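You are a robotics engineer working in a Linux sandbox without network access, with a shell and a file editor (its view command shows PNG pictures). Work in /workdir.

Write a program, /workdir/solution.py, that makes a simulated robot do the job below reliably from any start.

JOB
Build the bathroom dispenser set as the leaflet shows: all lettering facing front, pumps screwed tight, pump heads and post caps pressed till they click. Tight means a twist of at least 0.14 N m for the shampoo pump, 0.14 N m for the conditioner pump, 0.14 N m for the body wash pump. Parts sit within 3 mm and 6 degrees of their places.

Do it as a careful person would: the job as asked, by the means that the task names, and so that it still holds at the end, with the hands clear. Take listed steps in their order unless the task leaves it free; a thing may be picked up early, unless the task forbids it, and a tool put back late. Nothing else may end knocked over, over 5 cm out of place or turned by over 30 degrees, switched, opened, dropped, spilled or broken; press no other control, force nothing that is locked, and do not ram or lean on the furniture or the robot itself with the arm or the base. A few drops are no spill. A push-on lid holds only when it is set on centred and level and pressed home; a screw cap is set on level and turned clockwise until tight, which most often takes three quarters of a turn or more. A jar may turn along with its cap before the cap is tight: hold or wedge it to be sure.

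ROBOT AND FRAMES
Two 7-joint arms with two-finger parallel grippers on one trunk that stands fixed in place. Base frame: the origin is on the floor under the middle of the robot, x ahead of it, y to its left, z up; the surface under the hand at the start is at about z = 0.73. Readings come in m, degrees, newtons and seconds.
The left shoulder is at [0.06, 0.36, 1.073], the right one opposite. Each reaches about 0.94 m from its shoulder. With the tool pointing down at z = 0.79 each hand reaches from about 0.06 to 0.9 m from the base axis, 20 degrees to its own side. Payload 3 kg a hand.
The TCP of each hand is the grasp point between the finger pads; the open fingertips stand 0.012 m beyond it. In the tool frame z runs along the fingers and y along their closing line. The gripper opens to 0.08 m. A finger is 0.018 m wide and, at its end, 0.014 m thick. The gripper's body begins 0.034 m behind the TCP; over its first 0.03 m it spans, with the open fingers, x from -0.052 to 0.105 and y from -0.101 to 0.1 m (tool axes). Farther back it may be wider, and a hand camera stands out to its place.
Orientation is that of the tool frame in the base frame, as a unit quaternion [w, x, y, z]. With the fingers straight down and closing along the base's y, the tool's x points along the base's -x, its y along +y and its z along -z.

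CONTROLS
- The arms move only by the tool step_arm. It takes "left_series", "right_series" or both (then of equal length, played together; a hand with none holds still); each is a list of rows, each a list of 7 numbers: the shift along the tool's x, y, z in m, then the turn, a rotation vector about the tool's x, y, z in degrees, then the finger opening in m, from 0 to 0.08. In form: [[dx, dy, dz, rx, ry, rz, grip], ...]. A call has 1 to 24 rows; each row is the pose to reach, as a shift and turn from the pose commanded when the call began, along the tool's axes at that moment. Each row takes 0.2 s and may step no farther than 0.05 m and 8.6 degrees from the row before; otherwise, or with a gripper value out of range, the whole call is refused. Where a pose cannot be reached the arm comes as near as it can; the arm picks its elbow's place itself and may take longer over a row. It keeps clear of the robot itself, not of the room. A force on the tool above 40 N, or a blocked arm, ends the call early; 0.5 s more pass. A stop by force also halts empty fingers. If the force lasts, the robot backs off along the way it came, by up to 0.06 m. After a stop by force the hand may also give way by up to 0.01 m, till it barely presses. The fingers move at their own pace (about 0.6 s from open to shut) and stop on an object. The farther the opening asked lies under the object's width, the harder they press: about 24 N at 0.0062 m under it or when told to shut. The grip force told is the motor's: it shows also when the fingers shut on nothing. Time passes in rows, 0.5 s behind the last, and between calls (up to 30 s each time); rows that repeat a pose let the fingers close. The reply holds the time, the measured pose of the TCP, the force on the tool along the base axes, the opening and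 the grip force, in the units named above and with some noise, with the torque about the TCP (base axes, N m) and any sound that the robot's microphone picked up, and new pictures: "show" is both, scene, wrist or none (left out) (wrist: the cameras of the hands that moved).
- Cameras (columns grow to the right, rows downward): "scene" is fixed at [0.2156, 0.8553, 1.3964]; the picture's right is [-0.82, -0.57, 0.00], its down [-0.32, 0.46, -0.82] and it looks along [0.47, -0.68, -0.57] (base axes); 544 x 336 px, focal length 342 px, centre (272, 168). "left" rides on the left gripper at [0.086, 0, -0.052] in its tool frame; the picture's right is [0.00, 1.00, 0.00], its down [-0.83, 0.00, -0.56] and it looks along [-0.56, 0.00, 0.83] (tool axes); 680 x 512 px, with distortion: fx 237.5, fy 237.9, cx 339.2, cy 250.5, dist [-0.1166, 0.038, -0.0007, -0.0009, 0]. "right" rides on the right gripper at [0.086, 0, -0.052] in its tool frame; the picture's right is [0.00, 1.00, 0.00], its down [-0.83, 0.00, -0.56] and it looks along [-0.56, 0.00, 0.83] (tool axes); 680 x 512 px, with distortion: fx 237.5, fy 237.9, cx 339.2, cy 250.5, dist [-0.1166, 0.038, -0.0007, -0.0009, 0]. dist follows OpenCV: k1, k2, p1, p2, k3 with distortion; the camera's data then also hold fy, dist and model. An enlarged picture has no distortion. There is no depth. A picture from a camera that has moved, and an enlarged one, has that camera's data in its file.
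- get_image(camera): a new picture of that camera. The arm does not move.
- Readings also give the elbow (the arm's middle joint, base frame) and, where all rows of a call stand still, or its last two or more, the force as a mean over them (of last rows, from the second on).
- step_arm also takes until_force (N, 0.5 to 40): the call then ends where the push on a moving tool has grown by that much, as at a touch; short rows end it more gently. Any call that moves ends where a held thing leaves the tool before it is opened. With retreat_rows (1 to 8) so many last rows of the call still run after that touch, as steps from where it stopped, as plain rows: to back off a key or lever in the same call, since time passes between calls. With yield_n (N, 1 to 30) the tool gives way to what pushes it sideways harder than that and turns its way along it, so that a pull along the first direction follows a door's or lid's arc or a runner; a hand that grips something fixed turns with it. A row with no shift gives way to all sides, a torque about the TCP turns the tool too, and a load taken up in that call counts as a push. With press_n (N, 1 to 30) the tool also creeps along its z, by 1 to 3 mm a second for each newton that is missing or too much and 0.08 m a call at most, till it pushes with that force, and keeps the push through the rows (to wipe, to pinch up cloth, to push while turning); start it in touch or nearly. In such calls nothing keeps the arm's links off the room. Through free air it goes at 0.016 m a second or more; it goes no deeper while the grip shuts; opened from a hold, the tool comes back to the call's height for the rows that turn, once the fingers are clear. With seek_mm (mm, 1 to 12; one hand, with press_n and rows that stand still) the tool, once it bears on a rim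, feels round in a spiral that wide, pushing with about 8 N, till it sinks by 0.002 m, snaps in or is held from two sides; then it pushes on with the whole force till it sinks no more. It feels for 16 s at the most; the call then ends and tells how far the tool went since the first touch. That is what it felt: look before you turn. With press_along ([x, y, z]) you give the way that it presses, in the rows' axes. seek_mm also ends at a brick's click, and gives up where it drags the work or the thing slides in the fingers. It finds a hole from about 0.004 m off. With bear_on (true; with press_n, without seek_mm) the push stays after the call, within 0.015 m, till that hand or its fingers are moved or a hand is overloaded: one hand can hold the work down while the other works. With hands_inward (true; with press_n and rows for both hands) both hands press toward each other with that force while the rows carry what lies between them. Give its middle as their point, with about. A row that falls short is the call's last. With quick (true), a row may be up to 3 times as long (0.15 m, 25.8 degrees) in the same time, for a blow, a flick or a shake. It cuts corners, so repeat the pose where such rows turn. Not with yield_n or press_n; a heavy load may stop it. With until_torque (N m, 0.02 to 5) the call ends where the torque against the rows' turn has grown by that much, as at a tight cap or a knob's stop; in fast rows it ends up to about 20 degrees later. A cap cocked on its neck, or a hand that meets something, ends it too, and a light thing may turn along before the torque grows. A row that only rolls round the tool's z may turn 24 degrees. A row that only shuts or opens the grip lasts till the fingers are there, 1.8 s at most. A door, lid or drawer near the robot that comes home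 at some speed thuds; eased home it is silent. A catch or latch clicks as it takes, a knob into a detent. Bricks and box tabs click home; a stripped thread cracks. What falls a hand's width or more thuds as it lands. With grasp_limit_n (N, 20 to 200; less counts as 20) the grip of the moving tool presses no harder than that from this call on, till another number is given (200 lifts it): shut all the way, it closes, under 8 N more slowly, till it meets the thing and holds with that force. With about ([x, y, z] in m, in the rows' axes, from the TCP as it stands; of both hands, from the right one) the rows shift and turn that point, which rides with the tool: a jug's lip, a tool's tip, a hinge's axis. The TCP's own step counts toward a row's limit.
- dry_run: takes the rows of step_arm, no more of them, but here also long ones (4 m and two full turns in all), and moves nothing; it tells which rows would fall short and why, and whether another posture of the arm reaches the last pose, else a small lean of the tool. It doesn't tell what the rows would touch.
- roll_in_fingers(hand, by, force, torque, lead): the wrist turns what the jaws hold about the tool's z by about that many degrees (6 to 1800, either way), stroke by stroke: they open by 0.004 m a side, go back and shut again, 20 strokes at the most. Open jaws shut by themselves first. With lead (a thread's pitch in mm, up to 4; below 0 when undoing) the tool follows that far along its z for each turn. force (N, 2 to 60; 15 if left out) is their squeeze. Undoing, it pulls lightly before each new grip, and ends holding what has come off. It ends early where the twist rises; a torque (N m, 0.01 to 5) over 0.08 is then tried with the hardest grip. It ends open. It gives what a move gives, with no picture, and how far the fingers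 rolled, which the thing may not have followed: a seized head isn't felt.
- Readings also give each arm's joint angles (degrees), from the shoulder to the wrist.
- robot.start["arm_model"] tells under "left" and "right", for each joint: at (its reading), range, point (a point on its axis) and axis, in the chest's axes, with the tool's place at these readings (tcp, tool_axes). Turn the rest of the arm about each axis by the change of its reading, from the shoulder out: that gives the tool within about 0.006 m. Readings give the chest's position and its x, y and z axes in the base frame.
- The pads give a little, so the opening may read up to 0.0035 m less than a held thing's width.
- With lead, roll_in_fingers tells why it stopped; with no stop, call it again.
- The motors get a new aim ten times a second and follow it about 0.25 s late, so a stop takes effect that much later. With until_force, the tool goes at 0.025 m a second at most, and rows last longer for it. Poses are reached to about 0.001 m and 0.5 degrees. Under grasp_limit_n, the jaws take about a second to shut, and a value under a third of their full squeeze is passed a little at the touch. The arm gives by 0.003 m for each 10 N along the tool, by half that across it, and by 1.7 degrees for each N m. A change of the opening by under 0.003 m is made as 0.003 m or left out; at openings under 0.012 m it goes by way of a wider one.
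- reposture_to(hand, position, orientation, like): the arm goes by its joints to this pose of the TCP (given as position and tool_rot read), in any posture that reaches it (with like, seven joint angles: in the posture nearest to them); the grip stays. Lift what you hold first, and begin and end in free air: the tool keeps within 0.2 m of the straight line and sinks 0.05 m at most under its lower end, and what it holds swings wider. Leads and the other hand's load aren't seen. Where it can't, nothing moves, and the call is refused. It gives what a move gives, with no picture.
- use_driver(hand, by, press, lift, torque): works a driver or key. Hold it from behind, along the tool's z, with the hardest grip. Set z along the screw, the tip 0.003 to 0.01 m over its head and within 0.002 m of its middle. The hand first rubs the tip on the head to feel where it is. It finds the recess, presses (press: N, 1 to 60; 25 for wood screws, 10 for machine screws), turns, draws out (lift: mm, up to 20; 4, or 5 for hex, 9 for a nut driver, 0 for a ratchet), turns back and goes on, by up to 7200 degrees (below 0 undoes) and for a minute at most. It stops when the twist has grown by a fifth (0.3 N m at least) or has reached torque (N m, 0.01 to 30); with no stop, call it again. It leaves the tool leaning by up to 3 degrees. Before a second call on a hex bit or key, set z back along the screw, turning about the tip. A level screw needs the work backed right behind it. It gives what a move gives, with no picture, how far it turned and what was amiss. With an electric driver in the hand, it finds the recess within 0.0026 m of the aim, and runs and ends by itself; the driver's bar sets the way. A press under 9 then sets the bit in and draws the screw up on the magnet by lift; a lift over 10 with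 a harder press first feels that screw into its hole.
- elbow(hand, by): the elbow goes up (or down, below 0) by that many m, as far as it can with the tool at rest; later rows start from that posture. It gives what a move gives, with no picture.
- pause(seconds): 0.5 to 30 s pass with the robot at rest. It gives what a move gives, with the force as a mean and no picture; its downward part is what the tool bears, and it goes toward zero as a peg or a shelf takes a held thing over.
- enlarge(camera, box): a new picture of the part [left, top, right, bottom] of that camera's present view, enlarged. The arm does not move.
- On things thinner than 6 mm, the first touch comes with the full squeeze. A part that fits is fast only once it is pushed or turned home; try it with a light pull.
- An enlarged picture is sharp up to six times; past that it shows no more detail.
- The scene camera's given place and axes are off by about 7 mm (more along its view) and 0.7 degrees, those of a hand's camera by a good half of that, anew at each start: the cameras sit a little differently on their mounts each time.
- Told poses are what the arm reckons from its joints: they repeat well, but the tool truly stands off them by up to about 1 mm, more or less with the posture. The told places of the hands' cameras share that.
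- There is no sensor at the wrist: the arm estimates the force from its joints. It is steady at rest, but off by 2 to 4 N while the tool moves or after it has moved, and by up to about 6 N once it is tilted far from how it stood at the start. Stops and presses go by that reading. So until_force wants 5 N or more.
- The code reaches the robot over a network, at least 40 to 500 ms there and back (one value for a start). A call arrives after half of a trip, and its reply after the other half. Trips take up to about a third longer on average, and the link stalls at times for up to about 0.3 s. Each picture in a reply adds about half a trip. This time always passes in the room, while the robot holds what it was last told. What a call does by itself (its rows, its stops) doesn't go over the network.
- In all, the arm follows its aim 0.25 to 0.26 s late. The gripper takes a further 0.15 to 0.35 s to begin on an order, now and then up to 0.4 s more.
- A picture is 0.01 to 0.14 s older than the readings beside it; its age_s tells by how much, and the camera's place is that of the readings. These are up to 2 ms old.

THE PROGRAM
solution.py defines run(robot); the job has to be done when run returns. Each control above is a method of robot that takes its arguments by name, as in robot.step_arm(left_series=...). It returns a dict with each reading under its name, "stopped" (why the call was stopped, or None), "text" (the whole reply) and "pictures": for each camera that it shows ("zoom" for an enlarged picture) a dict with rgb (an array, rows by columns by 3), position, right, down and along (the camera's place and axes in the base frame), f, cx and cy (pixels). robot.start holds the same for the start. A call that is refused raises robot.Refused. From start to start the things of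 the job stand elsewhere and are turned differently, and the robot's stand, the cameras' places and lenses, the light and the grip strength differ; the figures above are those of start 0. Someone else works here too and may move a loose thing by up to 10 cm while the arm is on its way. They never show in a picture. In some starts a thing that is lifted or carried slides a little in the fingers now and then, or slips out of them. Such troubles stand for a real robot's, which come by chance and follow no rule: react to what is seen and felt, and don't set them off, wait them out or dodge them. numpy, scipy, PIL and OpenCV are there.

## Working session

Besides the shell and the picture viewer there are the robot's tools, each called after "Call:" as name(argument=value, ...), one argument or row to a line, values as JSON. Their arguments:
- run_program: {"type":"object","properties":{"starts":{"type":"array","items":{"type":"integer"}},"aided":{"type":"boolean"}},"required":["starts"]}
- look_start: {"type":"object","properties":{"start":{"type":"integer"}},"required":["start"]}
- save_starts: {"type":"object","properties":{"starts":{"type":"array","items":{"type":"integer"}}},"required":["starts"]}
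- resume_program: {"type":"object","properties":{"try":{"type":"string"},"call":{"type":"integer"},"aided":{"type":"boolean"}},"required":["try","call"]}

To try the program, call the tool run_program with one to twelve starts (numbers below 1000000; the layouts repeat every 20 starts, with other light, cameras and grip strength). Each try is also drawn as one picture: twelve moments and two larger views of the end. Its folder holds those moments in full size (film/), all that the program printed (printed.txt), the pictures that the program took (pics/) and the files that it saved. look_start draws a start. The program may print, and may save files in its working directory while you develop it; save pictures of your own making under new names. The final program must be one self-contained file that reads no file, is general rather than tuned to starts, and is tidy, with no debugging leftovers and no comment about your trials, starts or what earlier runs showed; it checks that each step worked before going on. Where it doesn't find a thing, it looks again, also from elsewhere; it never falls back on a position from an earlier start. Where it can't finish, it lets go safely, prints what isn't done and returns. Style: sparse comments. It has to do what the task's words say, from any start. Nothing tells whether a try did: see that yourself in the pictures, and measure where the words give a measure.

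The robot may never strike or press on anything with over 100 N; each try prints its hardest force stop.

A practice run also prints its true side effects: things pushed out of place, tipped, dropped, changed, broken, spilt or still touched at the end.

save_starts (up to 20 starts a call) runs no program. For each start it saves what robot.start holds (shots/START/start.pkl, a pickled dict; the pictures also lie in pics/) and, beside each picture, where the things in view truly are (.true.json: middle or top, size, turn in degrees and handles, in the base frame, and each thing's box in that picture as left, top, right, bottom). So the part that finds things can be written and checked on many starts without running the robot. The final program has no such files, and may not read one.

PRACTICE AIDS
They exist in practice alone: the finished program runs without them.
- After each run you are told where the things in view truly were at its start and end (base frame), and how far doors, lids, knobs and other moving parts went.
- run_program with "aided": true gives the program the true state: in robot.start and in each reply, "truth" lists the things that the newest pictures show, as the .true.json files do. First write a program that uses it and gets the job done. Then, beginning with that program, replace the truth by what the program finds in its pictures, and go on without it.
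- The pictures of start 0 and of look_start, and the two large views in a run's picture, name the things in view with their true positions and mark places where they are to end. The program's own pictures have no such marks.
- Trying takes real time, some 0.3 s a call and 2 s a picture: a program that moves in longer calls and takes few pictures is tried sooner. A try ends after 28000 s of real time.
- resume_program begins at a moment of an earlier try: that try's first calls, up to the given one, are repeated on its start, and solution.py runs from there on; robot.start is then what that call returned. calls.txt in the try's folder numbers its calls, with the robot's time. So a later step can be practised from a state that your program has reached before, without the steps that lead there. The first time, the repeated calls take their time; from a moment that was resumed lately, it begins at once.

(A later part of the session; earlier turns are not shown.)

```bash
cd /workdir/dev; cat p2_parts.py p3_arm.py
```

```text
# ---------------------------------------------------------------- the parts (mm, origin under the middle, front toward -y)

PITCH, POCKET_Y, FLOOR, SLOT_Y, POST_X, POST_TOP, PIN_TOP = 62.0, 16.0, 10.0, -41.0, 106.0, 108.7, 128.0
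SEAT, CAP_SEAT, PUMP_SEAT, HEAD_SEAT, LEAD = 12.0, 116.3, 121.0, 147.5, 3.0


def stand_shape():
    s = Shape(4).box(0, 0, 0, FLOOR, 240, 100, foot=0.3)
    s.box(0, 16.3, FLOOR, 34.6, 182.4, 57.6).box(0, SLOT_Y, FLOOR, 19.3, 180.2, 10.9)
    for x in (-PITCH, 0, PITCH):
        s.window(x, POCKET_Y, 34.6, 50.4, 50.4).window(x, SLOT_Y, 19.3, 51.9, 5.6)
    for x in (-POST_X, POST_X):
        s.tube(x, POCKET_Y, FLOOR, POST_TOP, 5.9).tube(x, POCKET_Y, POST_TOP, PIN_TOP - 0.6, 3.95, 1.3)
    return s


def bottle_shape(w=48, h=96.0, rv=5.5, rt=5.5, rb=5.5, neck=11.55, top=121.9, bore=8.35):
    s = Shape(2.5).box(0, 0, 0, h - 0.5, w - 1, w - 1, 6, weight=0).tube(0, 0, h + 4, top, neck).ring(0, 0, top, bore)
    for out, along in ((EX, EY), (EY, -EX), (-EX, -EY), (-EY, EX)):
        corner = (out + along) * (w / 2 - rv)
        s.line(corner + 5 * EZ, corner + (h - 6) * EZ, out, along, rv)
        for z, up, r, weight in ((h - rt, EZ, rt, 1.5), (rb, -EZ, rb, 0.6)):
            middle = out * (w / 2 - r) + z * EZ
            s.line(middle - 19 * along, middle + 19 * along, out, up, r, weight)
    return s


def bar_shape(l=240, w=40, t=8, big=13.0, small=4.8):
    s = Shape(3).box(0, 0, 0, t, l, w, foot=0.5)
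    for x, radius in ((-POST_X, small), (-PITCH, big), (0, big), (PITCH, big), (POST_X, small)):
        s.ring(x, 0, t, radius)
    return s


def cap_shape(r=9, h=15, top=19, r2=5):
    s = Shape(1).tube(0, 0, 0, h, r, foot=0.6)
    s.tubes.append(np.array([0, 0, h, top - 0.1, r2]) * MM)
    return s.ring(0, 0, top, r2)


def head_shape(r=12, z0=8.8, z1=20.4, f=2.8, skirt=8.8, l=35.8, w=8.1, s0=12.8, s1=18.1):
    s = Shape(1.2).tube(0, 0, z0, z1, r, f, foot=1).tube(0, 0, 0, z0, skirt, top=0, foot=0.5)
    return s.box(0, -(l + 8) / 2, s0, s1, w, l - 8, 1.0, foot=1)


def pump_shape(r=15.53, h=16, r0=15.86, stem=4.55, top=36.8, r1=3.5, c=1.5, tube=2.7):
    s = Shape(1.5).tube(0, 0, 0, h, r, 0.6).ring(0, 0, 0, r0, -1, 1, weight=0.6)
    s.tube(0, 0, h, top - c, stem, top=0).ring(0, 0, top, r1)
    return s.tube(0, 0, -84, 0, tube, top=0, weight=0.2)


def plate_shape(l=50, t=4, h=28):
    s = Shape(1.2).box(0, 0, 0, h, l, t, foot=0.3)
    for stripe in (24.4, 25.55):
        s.line((-21, -t / 2, stripe), (21, -t / 2, stripe), -EY, -EY, weight=0.5)
    return s


def pump_rack_shape(l=190, w=44, z0=92, z1=100, bw=64, bh=10, wall=10):
    s = Shape(4).box(0, 0, z0, z1, l, w, foot=0.5).box(0, 0, 0, bh, l, bw, foot=0.3)
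    return s.box(-(l - wall) / 2, 0, bh, z0, wall, w).box((l - wall) / 2, 0, bh, z0, wall, w)


def plate_rack_shape(l=230, w=34, h=11, slot=5.2):
    s = Shape(4).box(0, 0, 0, h, l, w, foot=0.3)
    return s.line((-l / 2, slot / 2, h), (l / 2, slot / 2, h)).line((-l / 2, -slot / 2, h), (l / 2, -slot / 2, h))


def bar_rest_shape(x=74, t=10, w=50, h=12, spine=12, sh=5):
    return Shape(2).box(-x, 0, 0, h, t, w).box(x, 0, 0, h, t, w).box(0, 0, 0, sh, 2 * x, spine)


STAND, BOTTLE, BAR, CAP, HEAD = stand_shape(), bottle_shape(), bar_shape(), cap_shape(), head_shape()
PUMP, PLATE, PUMP_RACK, PLATE_RACK, BAR_REST = pump_shape(), plate_shape(), pump_rack_shape(), plate_rack_shape(), bar_rest_shape()
LEAFLET, LEAFLET_LEAN = Shape(100).box(0, 30, 0, 314, 421, 60), frame(R=rot(-EX * np.radians(29)))


# ---------------------------------------------------------------- the arms

HOVER, UPPER_ARM, FOREARM = 55 * MM, 0.3266, 0.3928
ELBOW_OUT = (-90, 50, 100, 158, -100, 50, 90)


def finger_edges(opening):
    """Edges of the two fingers as the hand camera sees them, in the tool frame."""
    shape = Shape(0.7)
    for a, b in (((7.40, 2.5, 10.67), (7.40, 7.0, 10.67)), ((-9.00, 1.5, -5.40), (-9.00, 6.0, -5.40)),
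                 ((9.12, 9.36, -4.8), (8.89, 9.45, 7.7)), ((7.0, 7.92, -6.25), (-7.0, 7.93, -6.24)),
                 ((8.93, 14.38, -3.8), (8.73, 14.42, 7.2)), ((9.09, 16.34, -7.34), (9.89, 21.63, -16.41)),
                 ((-9.16, 8.99, -7.58), (-9.83, 14.08, -16.54))):
        for side in (-1, 1):
            shape.line(*[(x, side * (opening * 500 + y), z) for x, y, z in (a, b)], EX, EX)
    return shape


@functools.lru_cache(maxsize=None)
def hand_screen(opening):
    """The parts of the hand that hide things from its own camera."""
    shape, half = Shape(100).box(0, 0, -100, -33, 46, 206), opening * 500
    for side in (-1, 1):
        shape.box(0, side * (half + 7.5), -7, 12.5, 20, 16).box(0, side * (half + 15), -20, -6, 22, 18)
        shape.box(0, side * (half + 21), -35, -19, 23, 16)
    return shape


def skin(x0, x1, y0, y1, z0, z1, step, radius=0.0):
    """Balls on the faces of a box (mm in, m out)."""
    axes = [np.linspace(a, b, int(np.ceil(abs(b - a) / step)) + 1) for a, b in ((x0, x1), (y0, y1), (z0, z1))]
    grid = np.stack(np.meshgrid(*axes, radius, indexing='ij'), -1)[:, :, :, 0]
    shell = np.ones(grid.shape[:3], bool)
    shell[1:-1, 1:-1, 1:-1] = False
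    return grid[shell] * MM


@functools.lru_cache(maxsize=None)
def hand_skin(opening):
    """Balls on the hand's surface, in the tool frame."""
    half = opening * 500
    parts = [skin(-21, 21, -101, 101, -100, -35.5, 8, 3), skin(-28, 28, -100, 100, -140, -100, 14, 5),
             skin(-51, -28, -16, 16, -85, -47, 8, 3), skin(71, 104, -15, 15, -67, -35, 7, 3),
             skin(22, 70, -6, 6, -100, -55, 12, 3)]
    turn = np.linspace(0, 2 * np.pi, 24, endpoint=False)
    for z, radius in ((-100, 42), (-115, 42), (-130, 42), (-150, 44), (-180, 50), (-220, 55), (-270, 55)):
        parts.append(np.array([(radius * np.cos(a), radius * np.sin(a), z, 8) for a in turn]) * MM)
    for side in (-1, 1):
        for y0, y1, z0, z1 in ((0, 14.5, -6, 11.5), (8, 22, -18, -12), (14, 28, -34, -26)):
            parts.append(skin(-9, 9, side * (half + y0), side * (half + y1), z0, z1, 5))
    return np.concatenate(parts)


def loaded_hand(opening, shape, held):
    return np.concatenate([hand_skin(round(opening, 3)), np.c_[apply(held, shape.balls[:, :3]), shape.balls[:, 3]]])


def closing_yaw(T):
    return np.degrees(np.arctan2(-T[0, 1], T[1, 1]))


class Arm:
    """One arm. aim is the pose last commanded, pose the one last measured."""

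    def __init__(self, robot, side):
        self.robot, self.side, self.sign = robot, side, 1 if side == 'left' else -1
        start, self.sounds = robot.start, ''
        self.note(start)
        self.aim, self.samples = self.pose, 3
        self.opening, self.fingers, self.calibrated = round(self.width, 3), None, False
        self.load = self.held = self.source = self.lost = None
        self.elbow_out = False
        self.home = mm(430, self.sign * 540, 1090) @ DOWN
        self.shoulder = np.array(start['chest position']) + start['arm_model'][side]['point'][0]
        pic = start['pictures'][side]
        self.lens = Lens(inv(self.pose) @ frame(pic['position'], camera_axes(pic)))
        self.matrix = np.array([[pic['f'], 0, pic['cx']], [0, pic.get('fy', pic['f']), pic['cy']], [0, 0, 1]])
        self.dist = np.array(pic.get('dist', np.zeros(5)), float)
        self.size = np.array(pic['rgb'].shape[1::-1])

    def note(self, reply):
        def read(name):
            return np.array(reply[f'{self.side}_{name}'], float)

        self.pose = frame(read('position'), Rotation.from_quat(np.roll(read('tool_rot'), -1)).as_matrix())
        self.force, self.torque, self.joints = read('wrist_force'), read('torque'), read('joint angles')
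        self.width, self.squeeze = float(read('gripper_width')), float(read('gripper_force'))
        self.sounds += reply.get('heard', '')
        return reply

    def resync(self):
        self.aim, self.samples = self.pose, 0

    # ---- reach

    def bearing(self, T):
        d = T[:3, 3] - 0.2 * T[:3, 2] - self.shoulder
        return np.degrees(np.arctan2(d[1], d[0]))

    def roll(self, T):
        """How far the last joint stands from the middle of its range at this pose."""
        return wrap(closing_yaw(T) - self.bearing(T) + 45 * self.sign)

    def wrist(self, T):
        """Where the wrist is from the shoulder: along the tool and across it."""
        d = T[:3, 3] - 0.207 * T[:3, 2] - self.shoulder
        along = d @ T[:3, 2]
        return along, np.linalg.norm(d - along * T[:3, 2]) - 0.088

    def stretch(self, T):
        return np.hypot(*self.wrist(T))

    def cramped(self, T):
        """Whether the sixth joint would be at its end unless the elbow swings out."""
        along, across = self.wrist(T)
        stretch = np.hypot(along, across)
        at_wrist = np.arccos(np.clip((FOREARM ** 2 + stretch ** 2 - UPPER_ARM ** 2) / (2 * FOREARM * stretch), -1, 1))
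        return np.degrees(np.arctan2(across, along) - at_wrist) < -13

    def slack(self, T):
        """Room left before a limit of the arm, or before the other one; below zero the pose is out of reach."""
        stretch, side, roll = self.stretch(T), self.sign * (T[1, 3] - 0.1 * T[1, 2]), abs(self.roll(T))
        slack, lean = min((0.706 - stretch) / 0.04, (stretch - 0.2) / 0.05, (side + 0.27) / 0.08), 180 - tilt_of(T)
        if lean > 44 or lean > 37 and self.cramped(T):
            outward, across, _ = T[:3, 2] @ rot(EZ * np.radians(self.bearing(T)))
            slack, roll = min(slack, (60 - lean) / 6, (0.1 - outward) / 0.2), roll + 80 * abs(across)
        return min(slack, (156 - roll) / 20)

    def within_reach(self, T, least=0.25):
        """T, shifted toward the shoulder or away from it as far as needed."""
        inward = unit((self.shoulder - T[:3, 3]) * (1, 1, 0))
        for _ in range(30):
            stretch = self.stretch(T)
            if least < stretch < 0.7:
                break
            T = frame((0.01 if stretch > 0.5 else -0.01) * inward) @ T
        return T

    def hover(self, T):
        """Where the hand stands before it goes to T, and after it leaves."""
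        return self.within_reach(T @ frame(-HOVER * EZ))

    def balls(self):
        return loaded_hand(self.width, self.load.shape, self.held) if self.load else hand_skin(round(self.width, 3))

    # ---- motion

    def line(self, start, goal, step=0.045, eased=True):
        """Poses from start to goal, turning the way that the last joint allows."""
        yaws = [self.roll(T) + self.bearing(T) - 45 * self.sign for T in (start, goal)]
        leans = [rot(-EZ * np.radians(yaw)) @ T[:3, :3] for yaw, T in zip(yaws, (start, goal))]
        swing = rotvec(leans[0].T @ leans[1])
        shift = goal[:3, 3] - start[:3, 3]
        size = max(np.linalg.norm(shift) / step, (abs(yaws[1] - yaws[0]) + np.degrees(np.linalg.norm(swing))) / 8.2)
        eased = eased and size > 0.6
        count = max(1, int(np.ceil(size * (1.5 if eased else 1))))
        s = np.arange(1, count + 1) / count
        return [frame(start[:3, 3] + k * shift,
                      rot(EZ * np.radians(yaws[0] + k * (yaws[1] - yaws[0]))) @ leans[0] @ rot(k * swing))
                for k in (s * s * (3 - 2 * s) if eased else s)]

    def rows(self, poses):
        back = inv(self.aim)
        return [[round(float(v), 5) for v in (*D[:3, 3], *np.degrees(rotvec(D[:3, :3])), self.opening)]
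                for D in (back @ T for T in poses)]

    def play(self, poses, **options):
        """Runs through the poses. Returns why it stopped, or None."""
        for first in range(0, len(poses), 21):
            chunk, width = poses[first:first + 21], self.width
            reply = self.note(self.robot.step_arm(**{self.side + '_series': self.rows(chunk)}, **options))
            stopped, self.aim = reply['stopped'], chunk[-1]
            off, turn = apart(self.pose, self.aim)
            short = any('out of reach' in key for key in reply) or off > 0.025 or turn > 10
            if stopped or short:
                self.resync()
            if self.load and (self.width < width - 6 * MM or self.squeeze < 4):
                self.lost, self.load.pose, self.load = self.load, None, None
                raise Trouble(f'the {self.lost.name} slipped out of the fingers')
            if stopped:
                return stopped
            if short and (off > 0.005 or turn > 2):
                raise Trouble(f'the {self.side} arm fell short by {off / MM:.0f} mm and {turn:.0f} degrees')
        return None

    def path(self, goals, step, eased=True):
        poses = [self.aim]
        for goal in goals:
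            if max(np.array(apart(poses[-1], goal)) / (1e-4, 0.02)) > 1:
                poses += self.line(poses[-1], goal, step, eased)
        return poses[1:] + [poses[-1]] * 3

    def go(self, *goals, step=0.045):
        """Moves through free air by straight lines and comes to rest."""
        stopped = self.play(self.path(goals, step))
        if stopped:
            raise Trouble(f'the {self.side} arm was stopped: {stopped}')
        if abs(self.force[2]) < 8:
            self.samples = min(self.samples + 1, 6)
            D = inv(self.aim) @ self.pose
            self.aim = nudged(self.aim, np.concatenate([D[:3, 3], rotvec(D[:3, :3])]) / self.samples)

    def feel(self, *goals, step=0.005, force=8):
        """Moves slowly. Returns whether a touch has stopped it."""
        stopped = self.play(self.path(goals, step, eased=False), until_force=force)
        note('felt', None, None, f'{apart(self.pose, goals[-1])[0] / MM:.1f} left', np.round(self.force, 1))
        return bool(stopped)

    def grip(self, opening, **options):
        self.opening = float(np.clip(opening, 0, 0.08))
        self.play([self.aim] * 4, **options)

    def reposture(self, T, like=None):
        """Goes through free air to T, in the posture nearest to these joint angles or in the usual one, if it can."""
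        x, y, z, w = Rotation.from_matrix(T[:3, :3]).as_quat()
        usual = -self.sign * self.bearing(T), 5, 0, 125, 0, 55, self.sign * self.roll(T) - 45
        with contextlib.suppress(self.robot.Refused):
            self.note(self.robot.reposture_to(hand=self.side, position=T[:3, 3].tolist(),
                                              orientation=[float(v) for v in (w, x, y, z)],
                                              like=[float(v) for v in like or usual]))
            self.aim, self.samples, self.elbow_out = T if apart(self.pose, T)[0] < 0.005 else self.pose, 2, bool(like)

    def swung(self, most):
        """Whether the elbow has swung aside by more than this angle, or the wrist has turned over."""
        return self.elbow_out or abs(self.joints[2]) > most or abs(self.joints[[0, 4]]).max() > 95

    def unwind(self):
        if self.swung(25):
            self.reposture(self.aim)

    def parked(self):
        return apart(self.aim, self.home)[0] < 0.01

    # ---- seeing

    def look(self, points=None, box=None):
        """An enlarged picture of the box, or of the part of the view that holds the points."""
        if box is None:
            Q = apply(inv(nudged(self.pose @ self.lens.mount, self.lens.error)), points)
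            Q = np.c_[np.clip(Q[:, :2] / np.maximum(Q[:, 2:], 0.01), -1.7, 1.7), np.ones(len(Q))]
            uv = cv2.projectPoints(Q, ZERO, ZERO, self.matrix, self.dist)[0].reshape(-1, 2)
            low, high = np.clip(uv.min(0), 0, self.size), np.clip(uv.max(0), 0, self.size)
            half = self.size / 2 * np.clip(((high - low + 8) / self.size).max(), 1 / 6, 1)
            middle = np.clip((low + high) / 2, half, self.size - half)
            box = [*(middle - half), *(middle + half)]
        reply = self.robot.enlarge(camera=self.side, box=[int(round(v)) for v in box])
        return View(reply['pictures']['zoom'], self.lens, self.pose[:3, 3], self.width)

    def sight_fingers(self):
        """Ties the camera's place to the fingers that it sees."""
        view = self.look(box=[170, 290, 510, 440])
        shape, view.opening = finger_edges(view.opening), None
        T = search(shape, [view.tool @ mm(z=z) for z in np.arange(-15, 15.1, 1.5)], [view], 14, 0.8)[0][1]
        T, _ = fit(shape, T, [view], (1, 1, 1, 0, 0, 0), (1, 0.7, 0.5, 0.4))
        self.lens.error[:3] -= view.told[:3, :3].T @ (T[:3, 3] - view.tool[:3, 3])
        self.fingers = Sight(shape, view.tool, [view], (3e-4, 3e-4, 0, 0, 0, 0))

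    def facing(self, point, distance, yaw, pitch=0.0, off=15.0):
        """Tool pose that has the point at this distance from the camera, off degrees above its axis."""
        T = mm(yaw=yaw, pitch=pitch) @ DOWN
        camera = T @ self.lens.mount
        ray = camera[:3, :3] @ (0, -np.sin(np.radians(off)), np.cos(np.radians(off)))
        return frame(point - distance * ray - camera[:3, 3]) @ T

    def eye(self, T):
        return (T @ self.lens.mount)[:3, 3]

    def would_see(self, T, point):
        x, y, z = apply(inv(T @ self.lens.mount), point)
        return abs(x) < 0.9 * z and -0.8 * z < y < 0.2 * z
```

```bash
cd /workdir/dev; cat p4_scene.py
```

```text
# ---------------------------------------------------------------- the things of the job

# Tints against the table's: log red/green, log blue/green, their tolerance, least and most log brightness.
TABLE, DARK, LIGHT = (0, 0, 0.05, -0.8, 0.5), (0.125, -0.07, 0.06, -4, -0.25), (0.135, -0.1, 0.075, -0.5, 2)
GOLD, WOOD = (0.27, -0.65, 0.3, -2, 2), (0.36, -0.45, 0.14, -1.5, 1)
BROWN, GREEN = (0.62, -0.45, 0.24, -4, -0.3), (-0.14, -0.38, 0.13, -2, 0.3)
SILVER, GLARE = (0.125, -0.07, 0.08, -0.1, 2), (0.125, -0.07, 0.7)


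@dataclasses.dataclass(eq=False)
class Grasp:
    dislike: float
    pose: np.ndarray
    width: float


def grasps(width, z, yaws=(0,), pitches=(0,), y=0.0, ahead=0.0, dislike=0.0, liked=0):
    """Tool poses in a part's frame; ahead is away from the camera's side, and a pitch above zero raises the camera."""
    return [Grasp(dislike + abs(pitch - liked) / 40, mm(0, y, z, yaw) @ mm(ahead, pitch=pitch) @ DOWN, width * MM)
            for pitch in pitches for yaw in yaws]


def flank_grasps(width, heights, pitches, out, dislike, yaws=(0, 90, 180, 270), y=0.0):
    """Grasps from the sides, this far out from the part's axis, with the camera to either end."""
    return [grasp for z in heights for way in (1, -1)
            for grasp in grasps(width, z, yaws, way * np.array(pitches), y, way * out, dislike, way * pitches[0])]


def end_grasps(tips, dislike=0.0):
    """Grasps of a plate by its ends, from the front or else the rear, with the fingertips at this height on it."""
    return [Grasp(dislike + abs(pitch + 26) / 15 + (yaw < 0), mm(0, 0, tips, yaw, pitch) @ mm(z=12) @ DOWN, 50 * MM)
            for yaw in (90, -90) for pitch in (-26, -23, -30, -20, -34)]


def rescue_grasps(width, radius, heights, yaws=(0,), y=0.0, pitches=(43, 70, 90, 110, 133, 137)):
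    """Grasps of a part that lies with its axis at radius over the table, the fingers just clear of that.
    Those that lean most and hold it near an end can give it a quarter turn."""
    found = []
    for pitch, z in itertools.product(pitches, heights):
        reach = 12 * abs(np.sin(np.radians(pitch))) + 9 * abs(np.cos(np.radians(pitch)))
        liked = np.interp(pitch, (43, 137), (max(heights), min(heights)))
        found += flank_grasps(width, [z], [pitch], max(0, reach + 0.6 - radius), abs(z - liked) / 40, yaws, y)
    return found


def crosswise(found, z):
    """The grasps, turned so that the fingers close along the part's axis, about the point at z on it."""
    return [Grasp(grasp.dislike + 0.2, mm(z=z, pitch=90) @ grasp.pose, grasp.width) for grasp in found]


# A way to lie: length, width and heights of a level area of the thing's colour,
# the poses that it may have from under the middle of that area, and the doubt that it lies so.
Lie = collections.namedtuple('Lie', 'patch poses doubt', defaults=([np.eye(4)], 0.0))


def lying(height, z, pitch=90.0, roll=0.0):
    """Pose of a leaning part whose axis, at z on it, is this high over the origin."""
    return mm(z=height, pitch=pitch) @ mm(z=-z, yaw=roll)


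def tumbled(pitches, gaps, rolls=(0,)):
    """Poses of a bottle that leans by these angles, its lowest edge by these gaps over the table."""
    return [lying(gap + 5.5 + 18.5 * np.sin(np.radians(pitch)) + 42.5 * abs(np.cos(np.radians(pitch))), 48, pitch, roll)
            for pitch in pitches for gap in gaps for roll in rolls]


def propped(heights, pitches):
    """Poses of a plate that leans by these angles, its middle at these heights."""
    return [mm(yaw=90) @ lying(height, 14, pitch, -90) for height in heights for pitch in pitches]


class Thing:
    """Lengths are in millimetres, angles in degrees; a symmetry of 0 means round."""
    lies = []       # the ways it may lie on the table
    falls = []      # more of them, after a try at it has failed
    rests = []      # the postures that it keeps on the bare table
    rescues = []    # its grasps when it has fallen over
    outline = 360   # symmetry of its outline
    symmetry = 360  # symmetry that its place allows
    draw = 10.0     # lift that takes it clear of where it is kept
    low = False     # whether it is carried just over the table
    depth = 0.0     # how far it goes into its place
    rim = None      # the last part of that way, which is a close fit, if not all of it
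    snug = 0.0      # this near to where it rests it is past the rim
    proud = 0.0     # how far over its place it rests till it is pressed or screwed
    drop = 0.0      # how far over its place it is let go
    aside = 0.0     # how far it is held aside so as not to hide the stand
    face = None     # its lettering: half width, y, lowest and highest z
    slots = ()      # where it keeps parts

    def __init__(self, name, colour, goal=None, host=None, rack=None):
        self.name, self.colour, self.goal, self.host, self.rack = name, colour, goal, host, rack
        self.pose, self.fronts, self.tries = None, [frame()], collections.Counter()
        self.seated = self.done = False

    def loose(self):
        return bool(self.lies or self.falls) and not self.rack and not self.seated

    def likenesses(self):
        """The turns that change nothing but where its lettering is."""
        return twins(frame(), self.outline)

    def solid(self):
        return self.shape, self.pose

    def is_at(self, T):
        return self.pose is not None and any(
            apart(self.pose, P)[0] < 5 * MM and apart(self.pose, P)[1] < 12 for P in twins(T, self.outline))


class Stand(Thing):
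    shape, lies, draw, low = STAND, [Lie((240, 100, 5))], 15.0, True
    grasps = (grasps(57.6, 32, (0, 180), (15, 22), y=16.3) + grasps(57.6, 32, (0, 180), y=16.3, ahead=24, dislike=1.0)
              + grasps(57.6, 32, (0, 180), y=16.3, ahead=38, dislike=1.5))


class Bottle(Thing):
    shape, outline, face = BOTTLE, 90, (10, -24, 46, 78)
    draw, low, depth, snug, aside = 24.0, True, 23.0, 11.0, 70.0
    lies = [Lie((46, 46, 70, 17)), Lie((92, 44, 44), tumbled((66, 78, 90, 102), (0, 11)), 0.2),
            Lie((92, 44, 70), tumbled((54, 66, 78, 90, 102), (0, 20, 35)), 0.25),
            Lie((46, 46, 70), tumbled((0, 14, 28, 42), (0, 14, 30), (0, 45)), 0.3)]
    rests = [frame(), *tumbled([90], [0], (0, 90, 180, 270))]
    grasps = (grasps(23.1, 110, (0, 180)) + grasps(23.1, 110, (90, 270, 45, 135, 225, 315), dislike=0.1)
              + grasps(23.1, 112, range(0, 360, 30), (-15, 15, -30, 30))
              + flank_grasps(48, (74,), (45, 35, 55), 10, 1.4) + flank_grasps(48, (50, 74, 22), (90, 72, 108), 10, 0.0)
              + flank_grasps(23.1, (110,), (90, 72, 108, 55, 125), 2, 0.3)
              + flank_grasps(48, (50, 80, 16), (90, 72, 108, 55, 125), 20, 0.5))


class Bar(Thing):
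    shape, outline, symmetry, depth, snug, drop, aside = BAR, 180, 180, 25.5, 12.0, 4.0, 110.0
    lies = [Lie((240, 40, 17), [mm(z=12)]), Lie((240, 40, 5), doubt=0.05)]
    grasps = grasps(40, 7) + grasps(40, 9, pitches=(-15, 15)) + grasps(40, 13.3, dislike=0.5)


class Cap(Thing):
    shape, lies, outline, symmetry, depth, snug, proud = CAP, [Lie((16, 16, 5))], 0, 0, 11.5, 5.0, 1.5
    grasps = grasps(18, 16) + grasps(18, 17, (0, 10), (-10, 10, -20, 20, -30, 35), dislike=0.3)
    rests, rescues = [frame(), lying(9, 9), lying(10, 9, 180)], rescue_grasps(18, 9, (3.5, 9, 16)) + crosswise(rescue_grasps(19, 9, [0], (90, 270)), 9.5)
    falls = [Lie((16, 16, 5), [T], 0.03) for T in rests[1:]]


class Pump(Thing):
    shape, outline, symmetry, draw, depth, rim, snug, proud = PUMP, 0, 0, 100.0, 97.0, 13.0, 3.5, 6.0
    grasps = grasps(31, 15)
    rests = [lying(15.7, 8), lying(16.9, 8, 81.1)]
    rescues = (rescue_grasps(31, 15.7, [12]) + rescue_grasps(5.4, 9, (-45, -20), pitches=(47, 65, 85, 105, 125))
               + crosswise(flank_grasps(16, [0], (90, 70, 50), 18, 0.2, (90, 270)), 8))
    falls = [Lie((22, 22, 16), [T]) for T in rests]


class Head(Thing):
    shape, lies, depth, snug, proud = HEAD, [Lie((22, 22, 17))], 10.5, 2.0, 6.5
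    grasps = (grasps(24, 17, (90,)) + grasps(24, 17, (62, 118, 270, 242, 298), dislike=0.15)
              + grasps(47.8, 17, (0, 180), (0, -20, 20), y=-11.9, dislike=0.5)
              + grasps(24, 18, (90, 270, 62, 118, 242, 298), (-10, 10, -20, 20, -30, 35), dislike=0.3))
    rests = [frame(), lying(12, 14, 90, 13), lying(12, 14, 90, 167), lying(6.4, 14, 180)]
    rescues = rescue_grasps(47.8, 9.3, (5, 12, 17.6), (13, -13, 167, -167), -11.9)
    falls = [Lie((18, 18, 10), [T], 0.03) for T in rests[1:]]


class Plate(Thing):
    shape, outline, draw, low, depth, snug, face = PLATE, 180, 25.0, True, 7.3, 3.6, (18, -2, 13, 25)
    grasps = end_grasps(15) + end_grasps(21, 0.6)
    rests = propped([14], [0]) + propped([2], [90, -90]) + propped([14], [180])
    rescues = rescue_grasps(50, 2, (2.4, 14, 25.6), (90, 270)) + crosswise(rescue_grasps(28, 2, (-18, 0, 18), (90, 270)), 14)
    lies = [Lie((46, 6, 14))]
    falls = [Lie((48, 26, 4), rests[1:2]), Lie((46, 8, 28), propped((19, 25, 31), (-24, -12, 0, 12, 24)), 0.15),
             Lie((46, 20, 16), propped((8, 14, 20), (45, 68, 90)), 0.2)]

    def likenesses(self):
        return twins(frame(), 180) + ([] if self.rack else twins(lying(14, 14, 180), 180))


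class MiddlePlate(Plate):
    """The fingers do not fit between its neighbours, so it is held by its very top and let go early."""
    grasps, drop = end_grasps(24.4), 4.3


class PumpRack(Thing):
    shape, lies, outline = PUMP_RACK, [Lie((190, 44, 5, 96))], 180
    slots = [mm(58.3 * k, 0, 100) for k in (-1, 0, 1)]
    tops = np.array([(11 * np.cos(a), 11 * np.sin(a), 16) for a in np.arange(0, 6.2, 0.2)]) * MM


class PlateRack(Thing):
    shape, lies, outline = PLATE_RACK, [Lie((230, 34, 5))], 180
    slots = [mm(82 * k, 0, 4) for k in (-1, 0, 1)]
    tops = np.array([(x, 0, 27.5) for x in range(-20, 21, 2)]) * MM


class BarRest(Thing):
    shape = BAR_REST


def turns(period, step):
    return np.arange(0, period, step) if period else [0]


def twins(T, symmetry):
    """The poses that are the same as T to a thing of this symmetry."""
    return [T @ mm(yaw=a) for a in range(0, 360, symmetry or 20)]


# ---------------------------------------------------------------- finding them

def tint(rgb):
    log = np.log(rgb + 6.0)
    return np.stack([log[..., 0] - log[..., 1], log[..., 2] - log[..., 1], log.mean(-1)], -1)


def tints(view, P):
    rgb = sample(view.tone, view.project(P))
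    return np.where(rgb.min(-1, keepdims=True) > 242, GLARE, tint(rgb) - view.lens.table)


def is_colour(t, colour):
    a, b, tolerance, low, high = colour
    return (np.hypot(t[..., 0] - a, t[..., 1] - b) < tolerance) & (t[..., 2] > low) & (t[..., 2] < high)


def table_tint(views, level):
    """The tint of the table, the bluest large surface ahead of the robot."""
    P = np.array([(x, y, level) for x in np.arange(0.45, 0.85, 0.01) for y in np.arange(-0.4, 0.4, 0.01)])
    t = np.concatenate([tint(sample(v.tone, v.project(P[v.shows(P)]))) for v in views])
    blue = t[:, 1] - t[:, 0]
    return np.median(t[np.abs(blue - np.percentile(blue, 85)) < 0.05], 0)


def nearest(views, point, count=3):
    showing = [view for view in views if view.shows(point[None], 25)[0]]
    return sorted(showing, key=lambda view: np.linalg.norm(view.eye() - point))[:count]


def face_points(face, T):
    half, y, low, high = face
    return apply(T, np.array([[(x, y, z) for x in np.arange(-half, half + 1)] for z in np.arange(low, high + 1)]) * MM)


def hidden(P, eye, others):
    return any(shape.hides(apply(inv(O), P), apply(inv(O), eye)).any() for shape, O in others)


def faces(eye, face, T, others):
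    """How squarely the face shows from eye; 0 where it is hidden."""
    P = face_points(face, T)[::4, ::4].reshape(-1, 3)
    return 0.0 if hidden(P, eye, others) else max(0.0, unit(eye - P.mean(0)) @ -T[:3, 1])


def lettering(view, face, T):
    """Contrast of fine detail on the face."""
    tone = np.log(sample(view.tone, view.project(face_points(face, T))).mean(-1) + 14)
    return (ndimage.gaussian_filter(tone, 0.8) - ndimage.gaussian_filter(tone, 2.5))[3:-3, 3:-3].std()


def overhang(view, place):
    """How far (mm) the top of the plate at this place stands to the rear, at the end where that is most.
    None if nothing there stands out from the dark stand."""
    ys, found = np.arange(-9, 11, 0.1), []
    for end in (-1, 1):
        P = np.array([[(end * x, y, 28) for x in range(13, 22)] for y in ys]) * MM
        t = tint(sample(view.tone, view.project(apply(place, P))).mean(1))
        t -= np.median(t[-15:], 0)
        contrast = np.linalg.norm(np.c_[t[:, :2], np.maximum(t[:, 2], 0) / 2], axis=1)
        level = np.percentile(contrast, 85)
        if level < 0.25:
            return None
        found.append(ys[contrast > 0.6 * level].max() - 2)
    return max(found, key=abs)


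class Plan:
    """The table from above, cell by cell, as the survey pictures show it."""
    CELL, CORNER, SIZE = 3 * MM, np.array([0.22, -0.75]), (300, 510)

    def __init__(self, views, level):
        self.views, self.level, self._layers, self.known = views, level, {}, []
        self.cells = np.stack(np.meshgrid(*map(np.arange, self.SIZE), indexing='ij'), -1) * self.CELL + self.CORNER
        self.covered = collections.defaultdict(lambda: [np.zeros(v.size[::-1], np.uint8) for v in views])
        self.open = np.ones(self.SIZE, bool)

    def inside(self, T, length, width):
        Q = (self.cells - T[:2, 3]) @ rot(EZ * np.radians(yaw_of(T)))[:2, :2]
        return (np.abs(Q) < np.array([length, width]) * MM / 2).all(-1)

    def explain(self, shape, T, colour=None):
        """Leaves the pixels of a known thing out of later searches."""
        self.known.append((shape, T))
        for view, *masks in zip(self.views, self.covered[None], self.covered[colour]):
            for hull in shape.hulls:
                P = apply(T, hull + 2.5 * MM * np.sign(hull - hull.mean(0)))
                for mask in masks if apply(inv(view.pose()), P)[:, 2].min() > 0.02 else ():
                    cv2.fillConvexPoly(mask, cv2.convexHull(np.int32(view.project(P).round())), 1)

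    def share(self, height, colour, other=False, beside=None):
        """For each cell, the share of the views that show the colour (or any other) at this height over it.
        The known things are left out, or only those of the colour beside."""
        if height not in self._layers:
            P = np.c_[self.cells.reshape(-1, 2), np.full(np.prod(self.SIZE), self.level + height * MM)]
            seen = [(v, np.int32(np.nonzero(v.shows(P, hand=False))[0])) for v in self.views]
            self._layers[height] = [(i, np.int16(v.project(P[i]).round()), np.float32(tints(v, P[i]))) for v, i in seen]
        votes, count = np.zeros((2, np.prod(self.SIZE)), np.float32)
        for (i, uv, t), mask in zip(self._layers[height], self.covered[beside]):
            free = 1 - mask[uv[:, 1], uv[:, 0]]
            votes[i] += free * (is_colour(t, colour) != other)
            count[i] += free
        return (votes / np.maximum(count, 1.2)).reshape(self.SIZE)

    def peaks(self, image, template, radius, yaws, keep):
        """Where template(x, y) fits the image best: (score, x, y, yaw)."""
        ticks = np.arange(-int(radius * MM / self.CELL), int(radius * MM / self.CELL) + 1) * self.CELL / MM
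        u, v = np.meshgrid(ticks, ticks, indexing='ij')
        scores = []
        for a in np.radians(yaws):
            kernel = np.float32(template(u * np.cos(a) + v * np.sin(a), v * np.cos(a) - u * np.sin(a)))
            scores.append(cv2.filter2D(np.float32(image), -1, kernel / kernel[kernel > 0].sum()))
        best, turn = np.max(scores, 0), np.argmax(scores, 0)
        found = []
        while len(found) < keep and best.max() > 0.25:
            i = np.unravel_index(best.argmax(), best.shape)
            found.append((best[i], *(self.cells[i] / MM), yaws[turn[i]]))
            best[np.linalg.norm(self.cells - self.cells[i], axis=-1) < 1.5 * radius * MM] = 0
        return found

    def find_table(self):
        """The middle of the table's top and its size."""
        blobs, _ = ndimage.label(ndimage.binary_opening(self.share(0, TABLE) > 0.2, iterations=3))
        top = self.cells[blobs == 1 + np.bincount(blobs.ravel())[1:].argmax()]
        middle, size, angle = cv2.minAreaRect((top / MM).astype(np.float32))
        return mm(*middle, self.level / MM, wrap(angle, 90)), np.array(size if abs(wrap(angle, 180)) < 45 else size[::-1])

    def find_leaflet(self):
        """The foot of the leaflet, by the piece of the table that it covers, or None."""
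        def template(x, y):
            inner, outer = (abs(x) < 210) & (y > 0) & (y < 130), (abs(x) < 235) & (y > -25) & (y < 130)
            return inner - 1.5 * (outer & ~inner)

        covered = (self.share(0, TABLE) <= 0.2) & self.open
        for score, x, y, yaw in self.peaks(covered, template, 270, np.arange(-110, -69), 1):
            if score > 0.6:
                return mm(x, y, self.level / MM, yaw)
        return None

    def settle(self, shape, poses, span, fallen):
        """The best fit near the poses, level unless the thing has fallen, and the share of its outline that shows."""
        views = nearest(self.views, apply(poses[0], shape.bounds[0]), 3 + fallen)
        if not views:
            return None, -1.0
        if not fallen:
            T = search(shape, poses, views, span, 2, self.known)[0][1]
            return fit(shape, T, views, reach=(3, 2, 1.5), others=self.known)
        return max((fit(shape, T, views, (1, 1, 0.01, 0.3, 0.3, 1), (7, 5, 4, 3, 3, 2, 1.5), self.known)
                    for _, T in search(shape, poses, views[:3], 2 * span, 4, self.known, 6)), key=lambda pair: pair[1])

    def find(self, thing):
        """The thing's pose by its colour and outline, or None."""
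        best = (1.0, None)
        for (length, width, *heights), postures, doubt in thing.lies + thing.falls * bool(thing.tries or not thing.lies):
            long, fallen = length > width, len(postures) > 1
            beside = thing.colour if fallen else None
            image = self.open * self.share(heights[0], thing.colour, False, beside)
            for height in heights:
                image *= self.share(height, TABLE, True, beside) ** 2

            def template(x, y):
                return (np.maximum(abs(x / length), abs(y / width)) if long else np.hypot(x, y) / length) < 0.5

            for score, x, y, yaw in self.peaks(image, template, 0.6 * length, turns(180 * long, 4), 2 if fallen else 7):
                period, swing = 360 if fallen or tilt_of(postures[0]) > 5 else thing.outline, 2 if length > 100 else 5
                yaws = [yaw + a + d * swing for a in turns(period, 180) for d in range(-3, 4)] if long else turns(period, 20 if fallen else 9)
                if score - doubt + 0.9 > best[0]:
                    poses = [mm(x, y, self.level / MM, a) @ P for a in yaws for P in postures]
                    T, share = self.settle(thing.shape, poses, 6 + length / 16, fallen)
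                    note('cand', thing, T, score, share, doubt)
                    best = max(best, (score + share - doubt, T), key=lambda pair: pair[0])
        return best[1]

    def find_in(self, rack):
        """Poses and tints of what stands in a rack's slots, fronts taken to face the robot."""
        T = min(twins(rack.pose, 180), key=lambda T: -T[0, 1])
        poses = [T @ slot for slot in rack.slots]
        return [(P, np.median(np.concatenate([tints(v, apply(P, rack.tops)) for v in nearest(self.views, P[:3, 3])]), 0))
                for P in poses]
```

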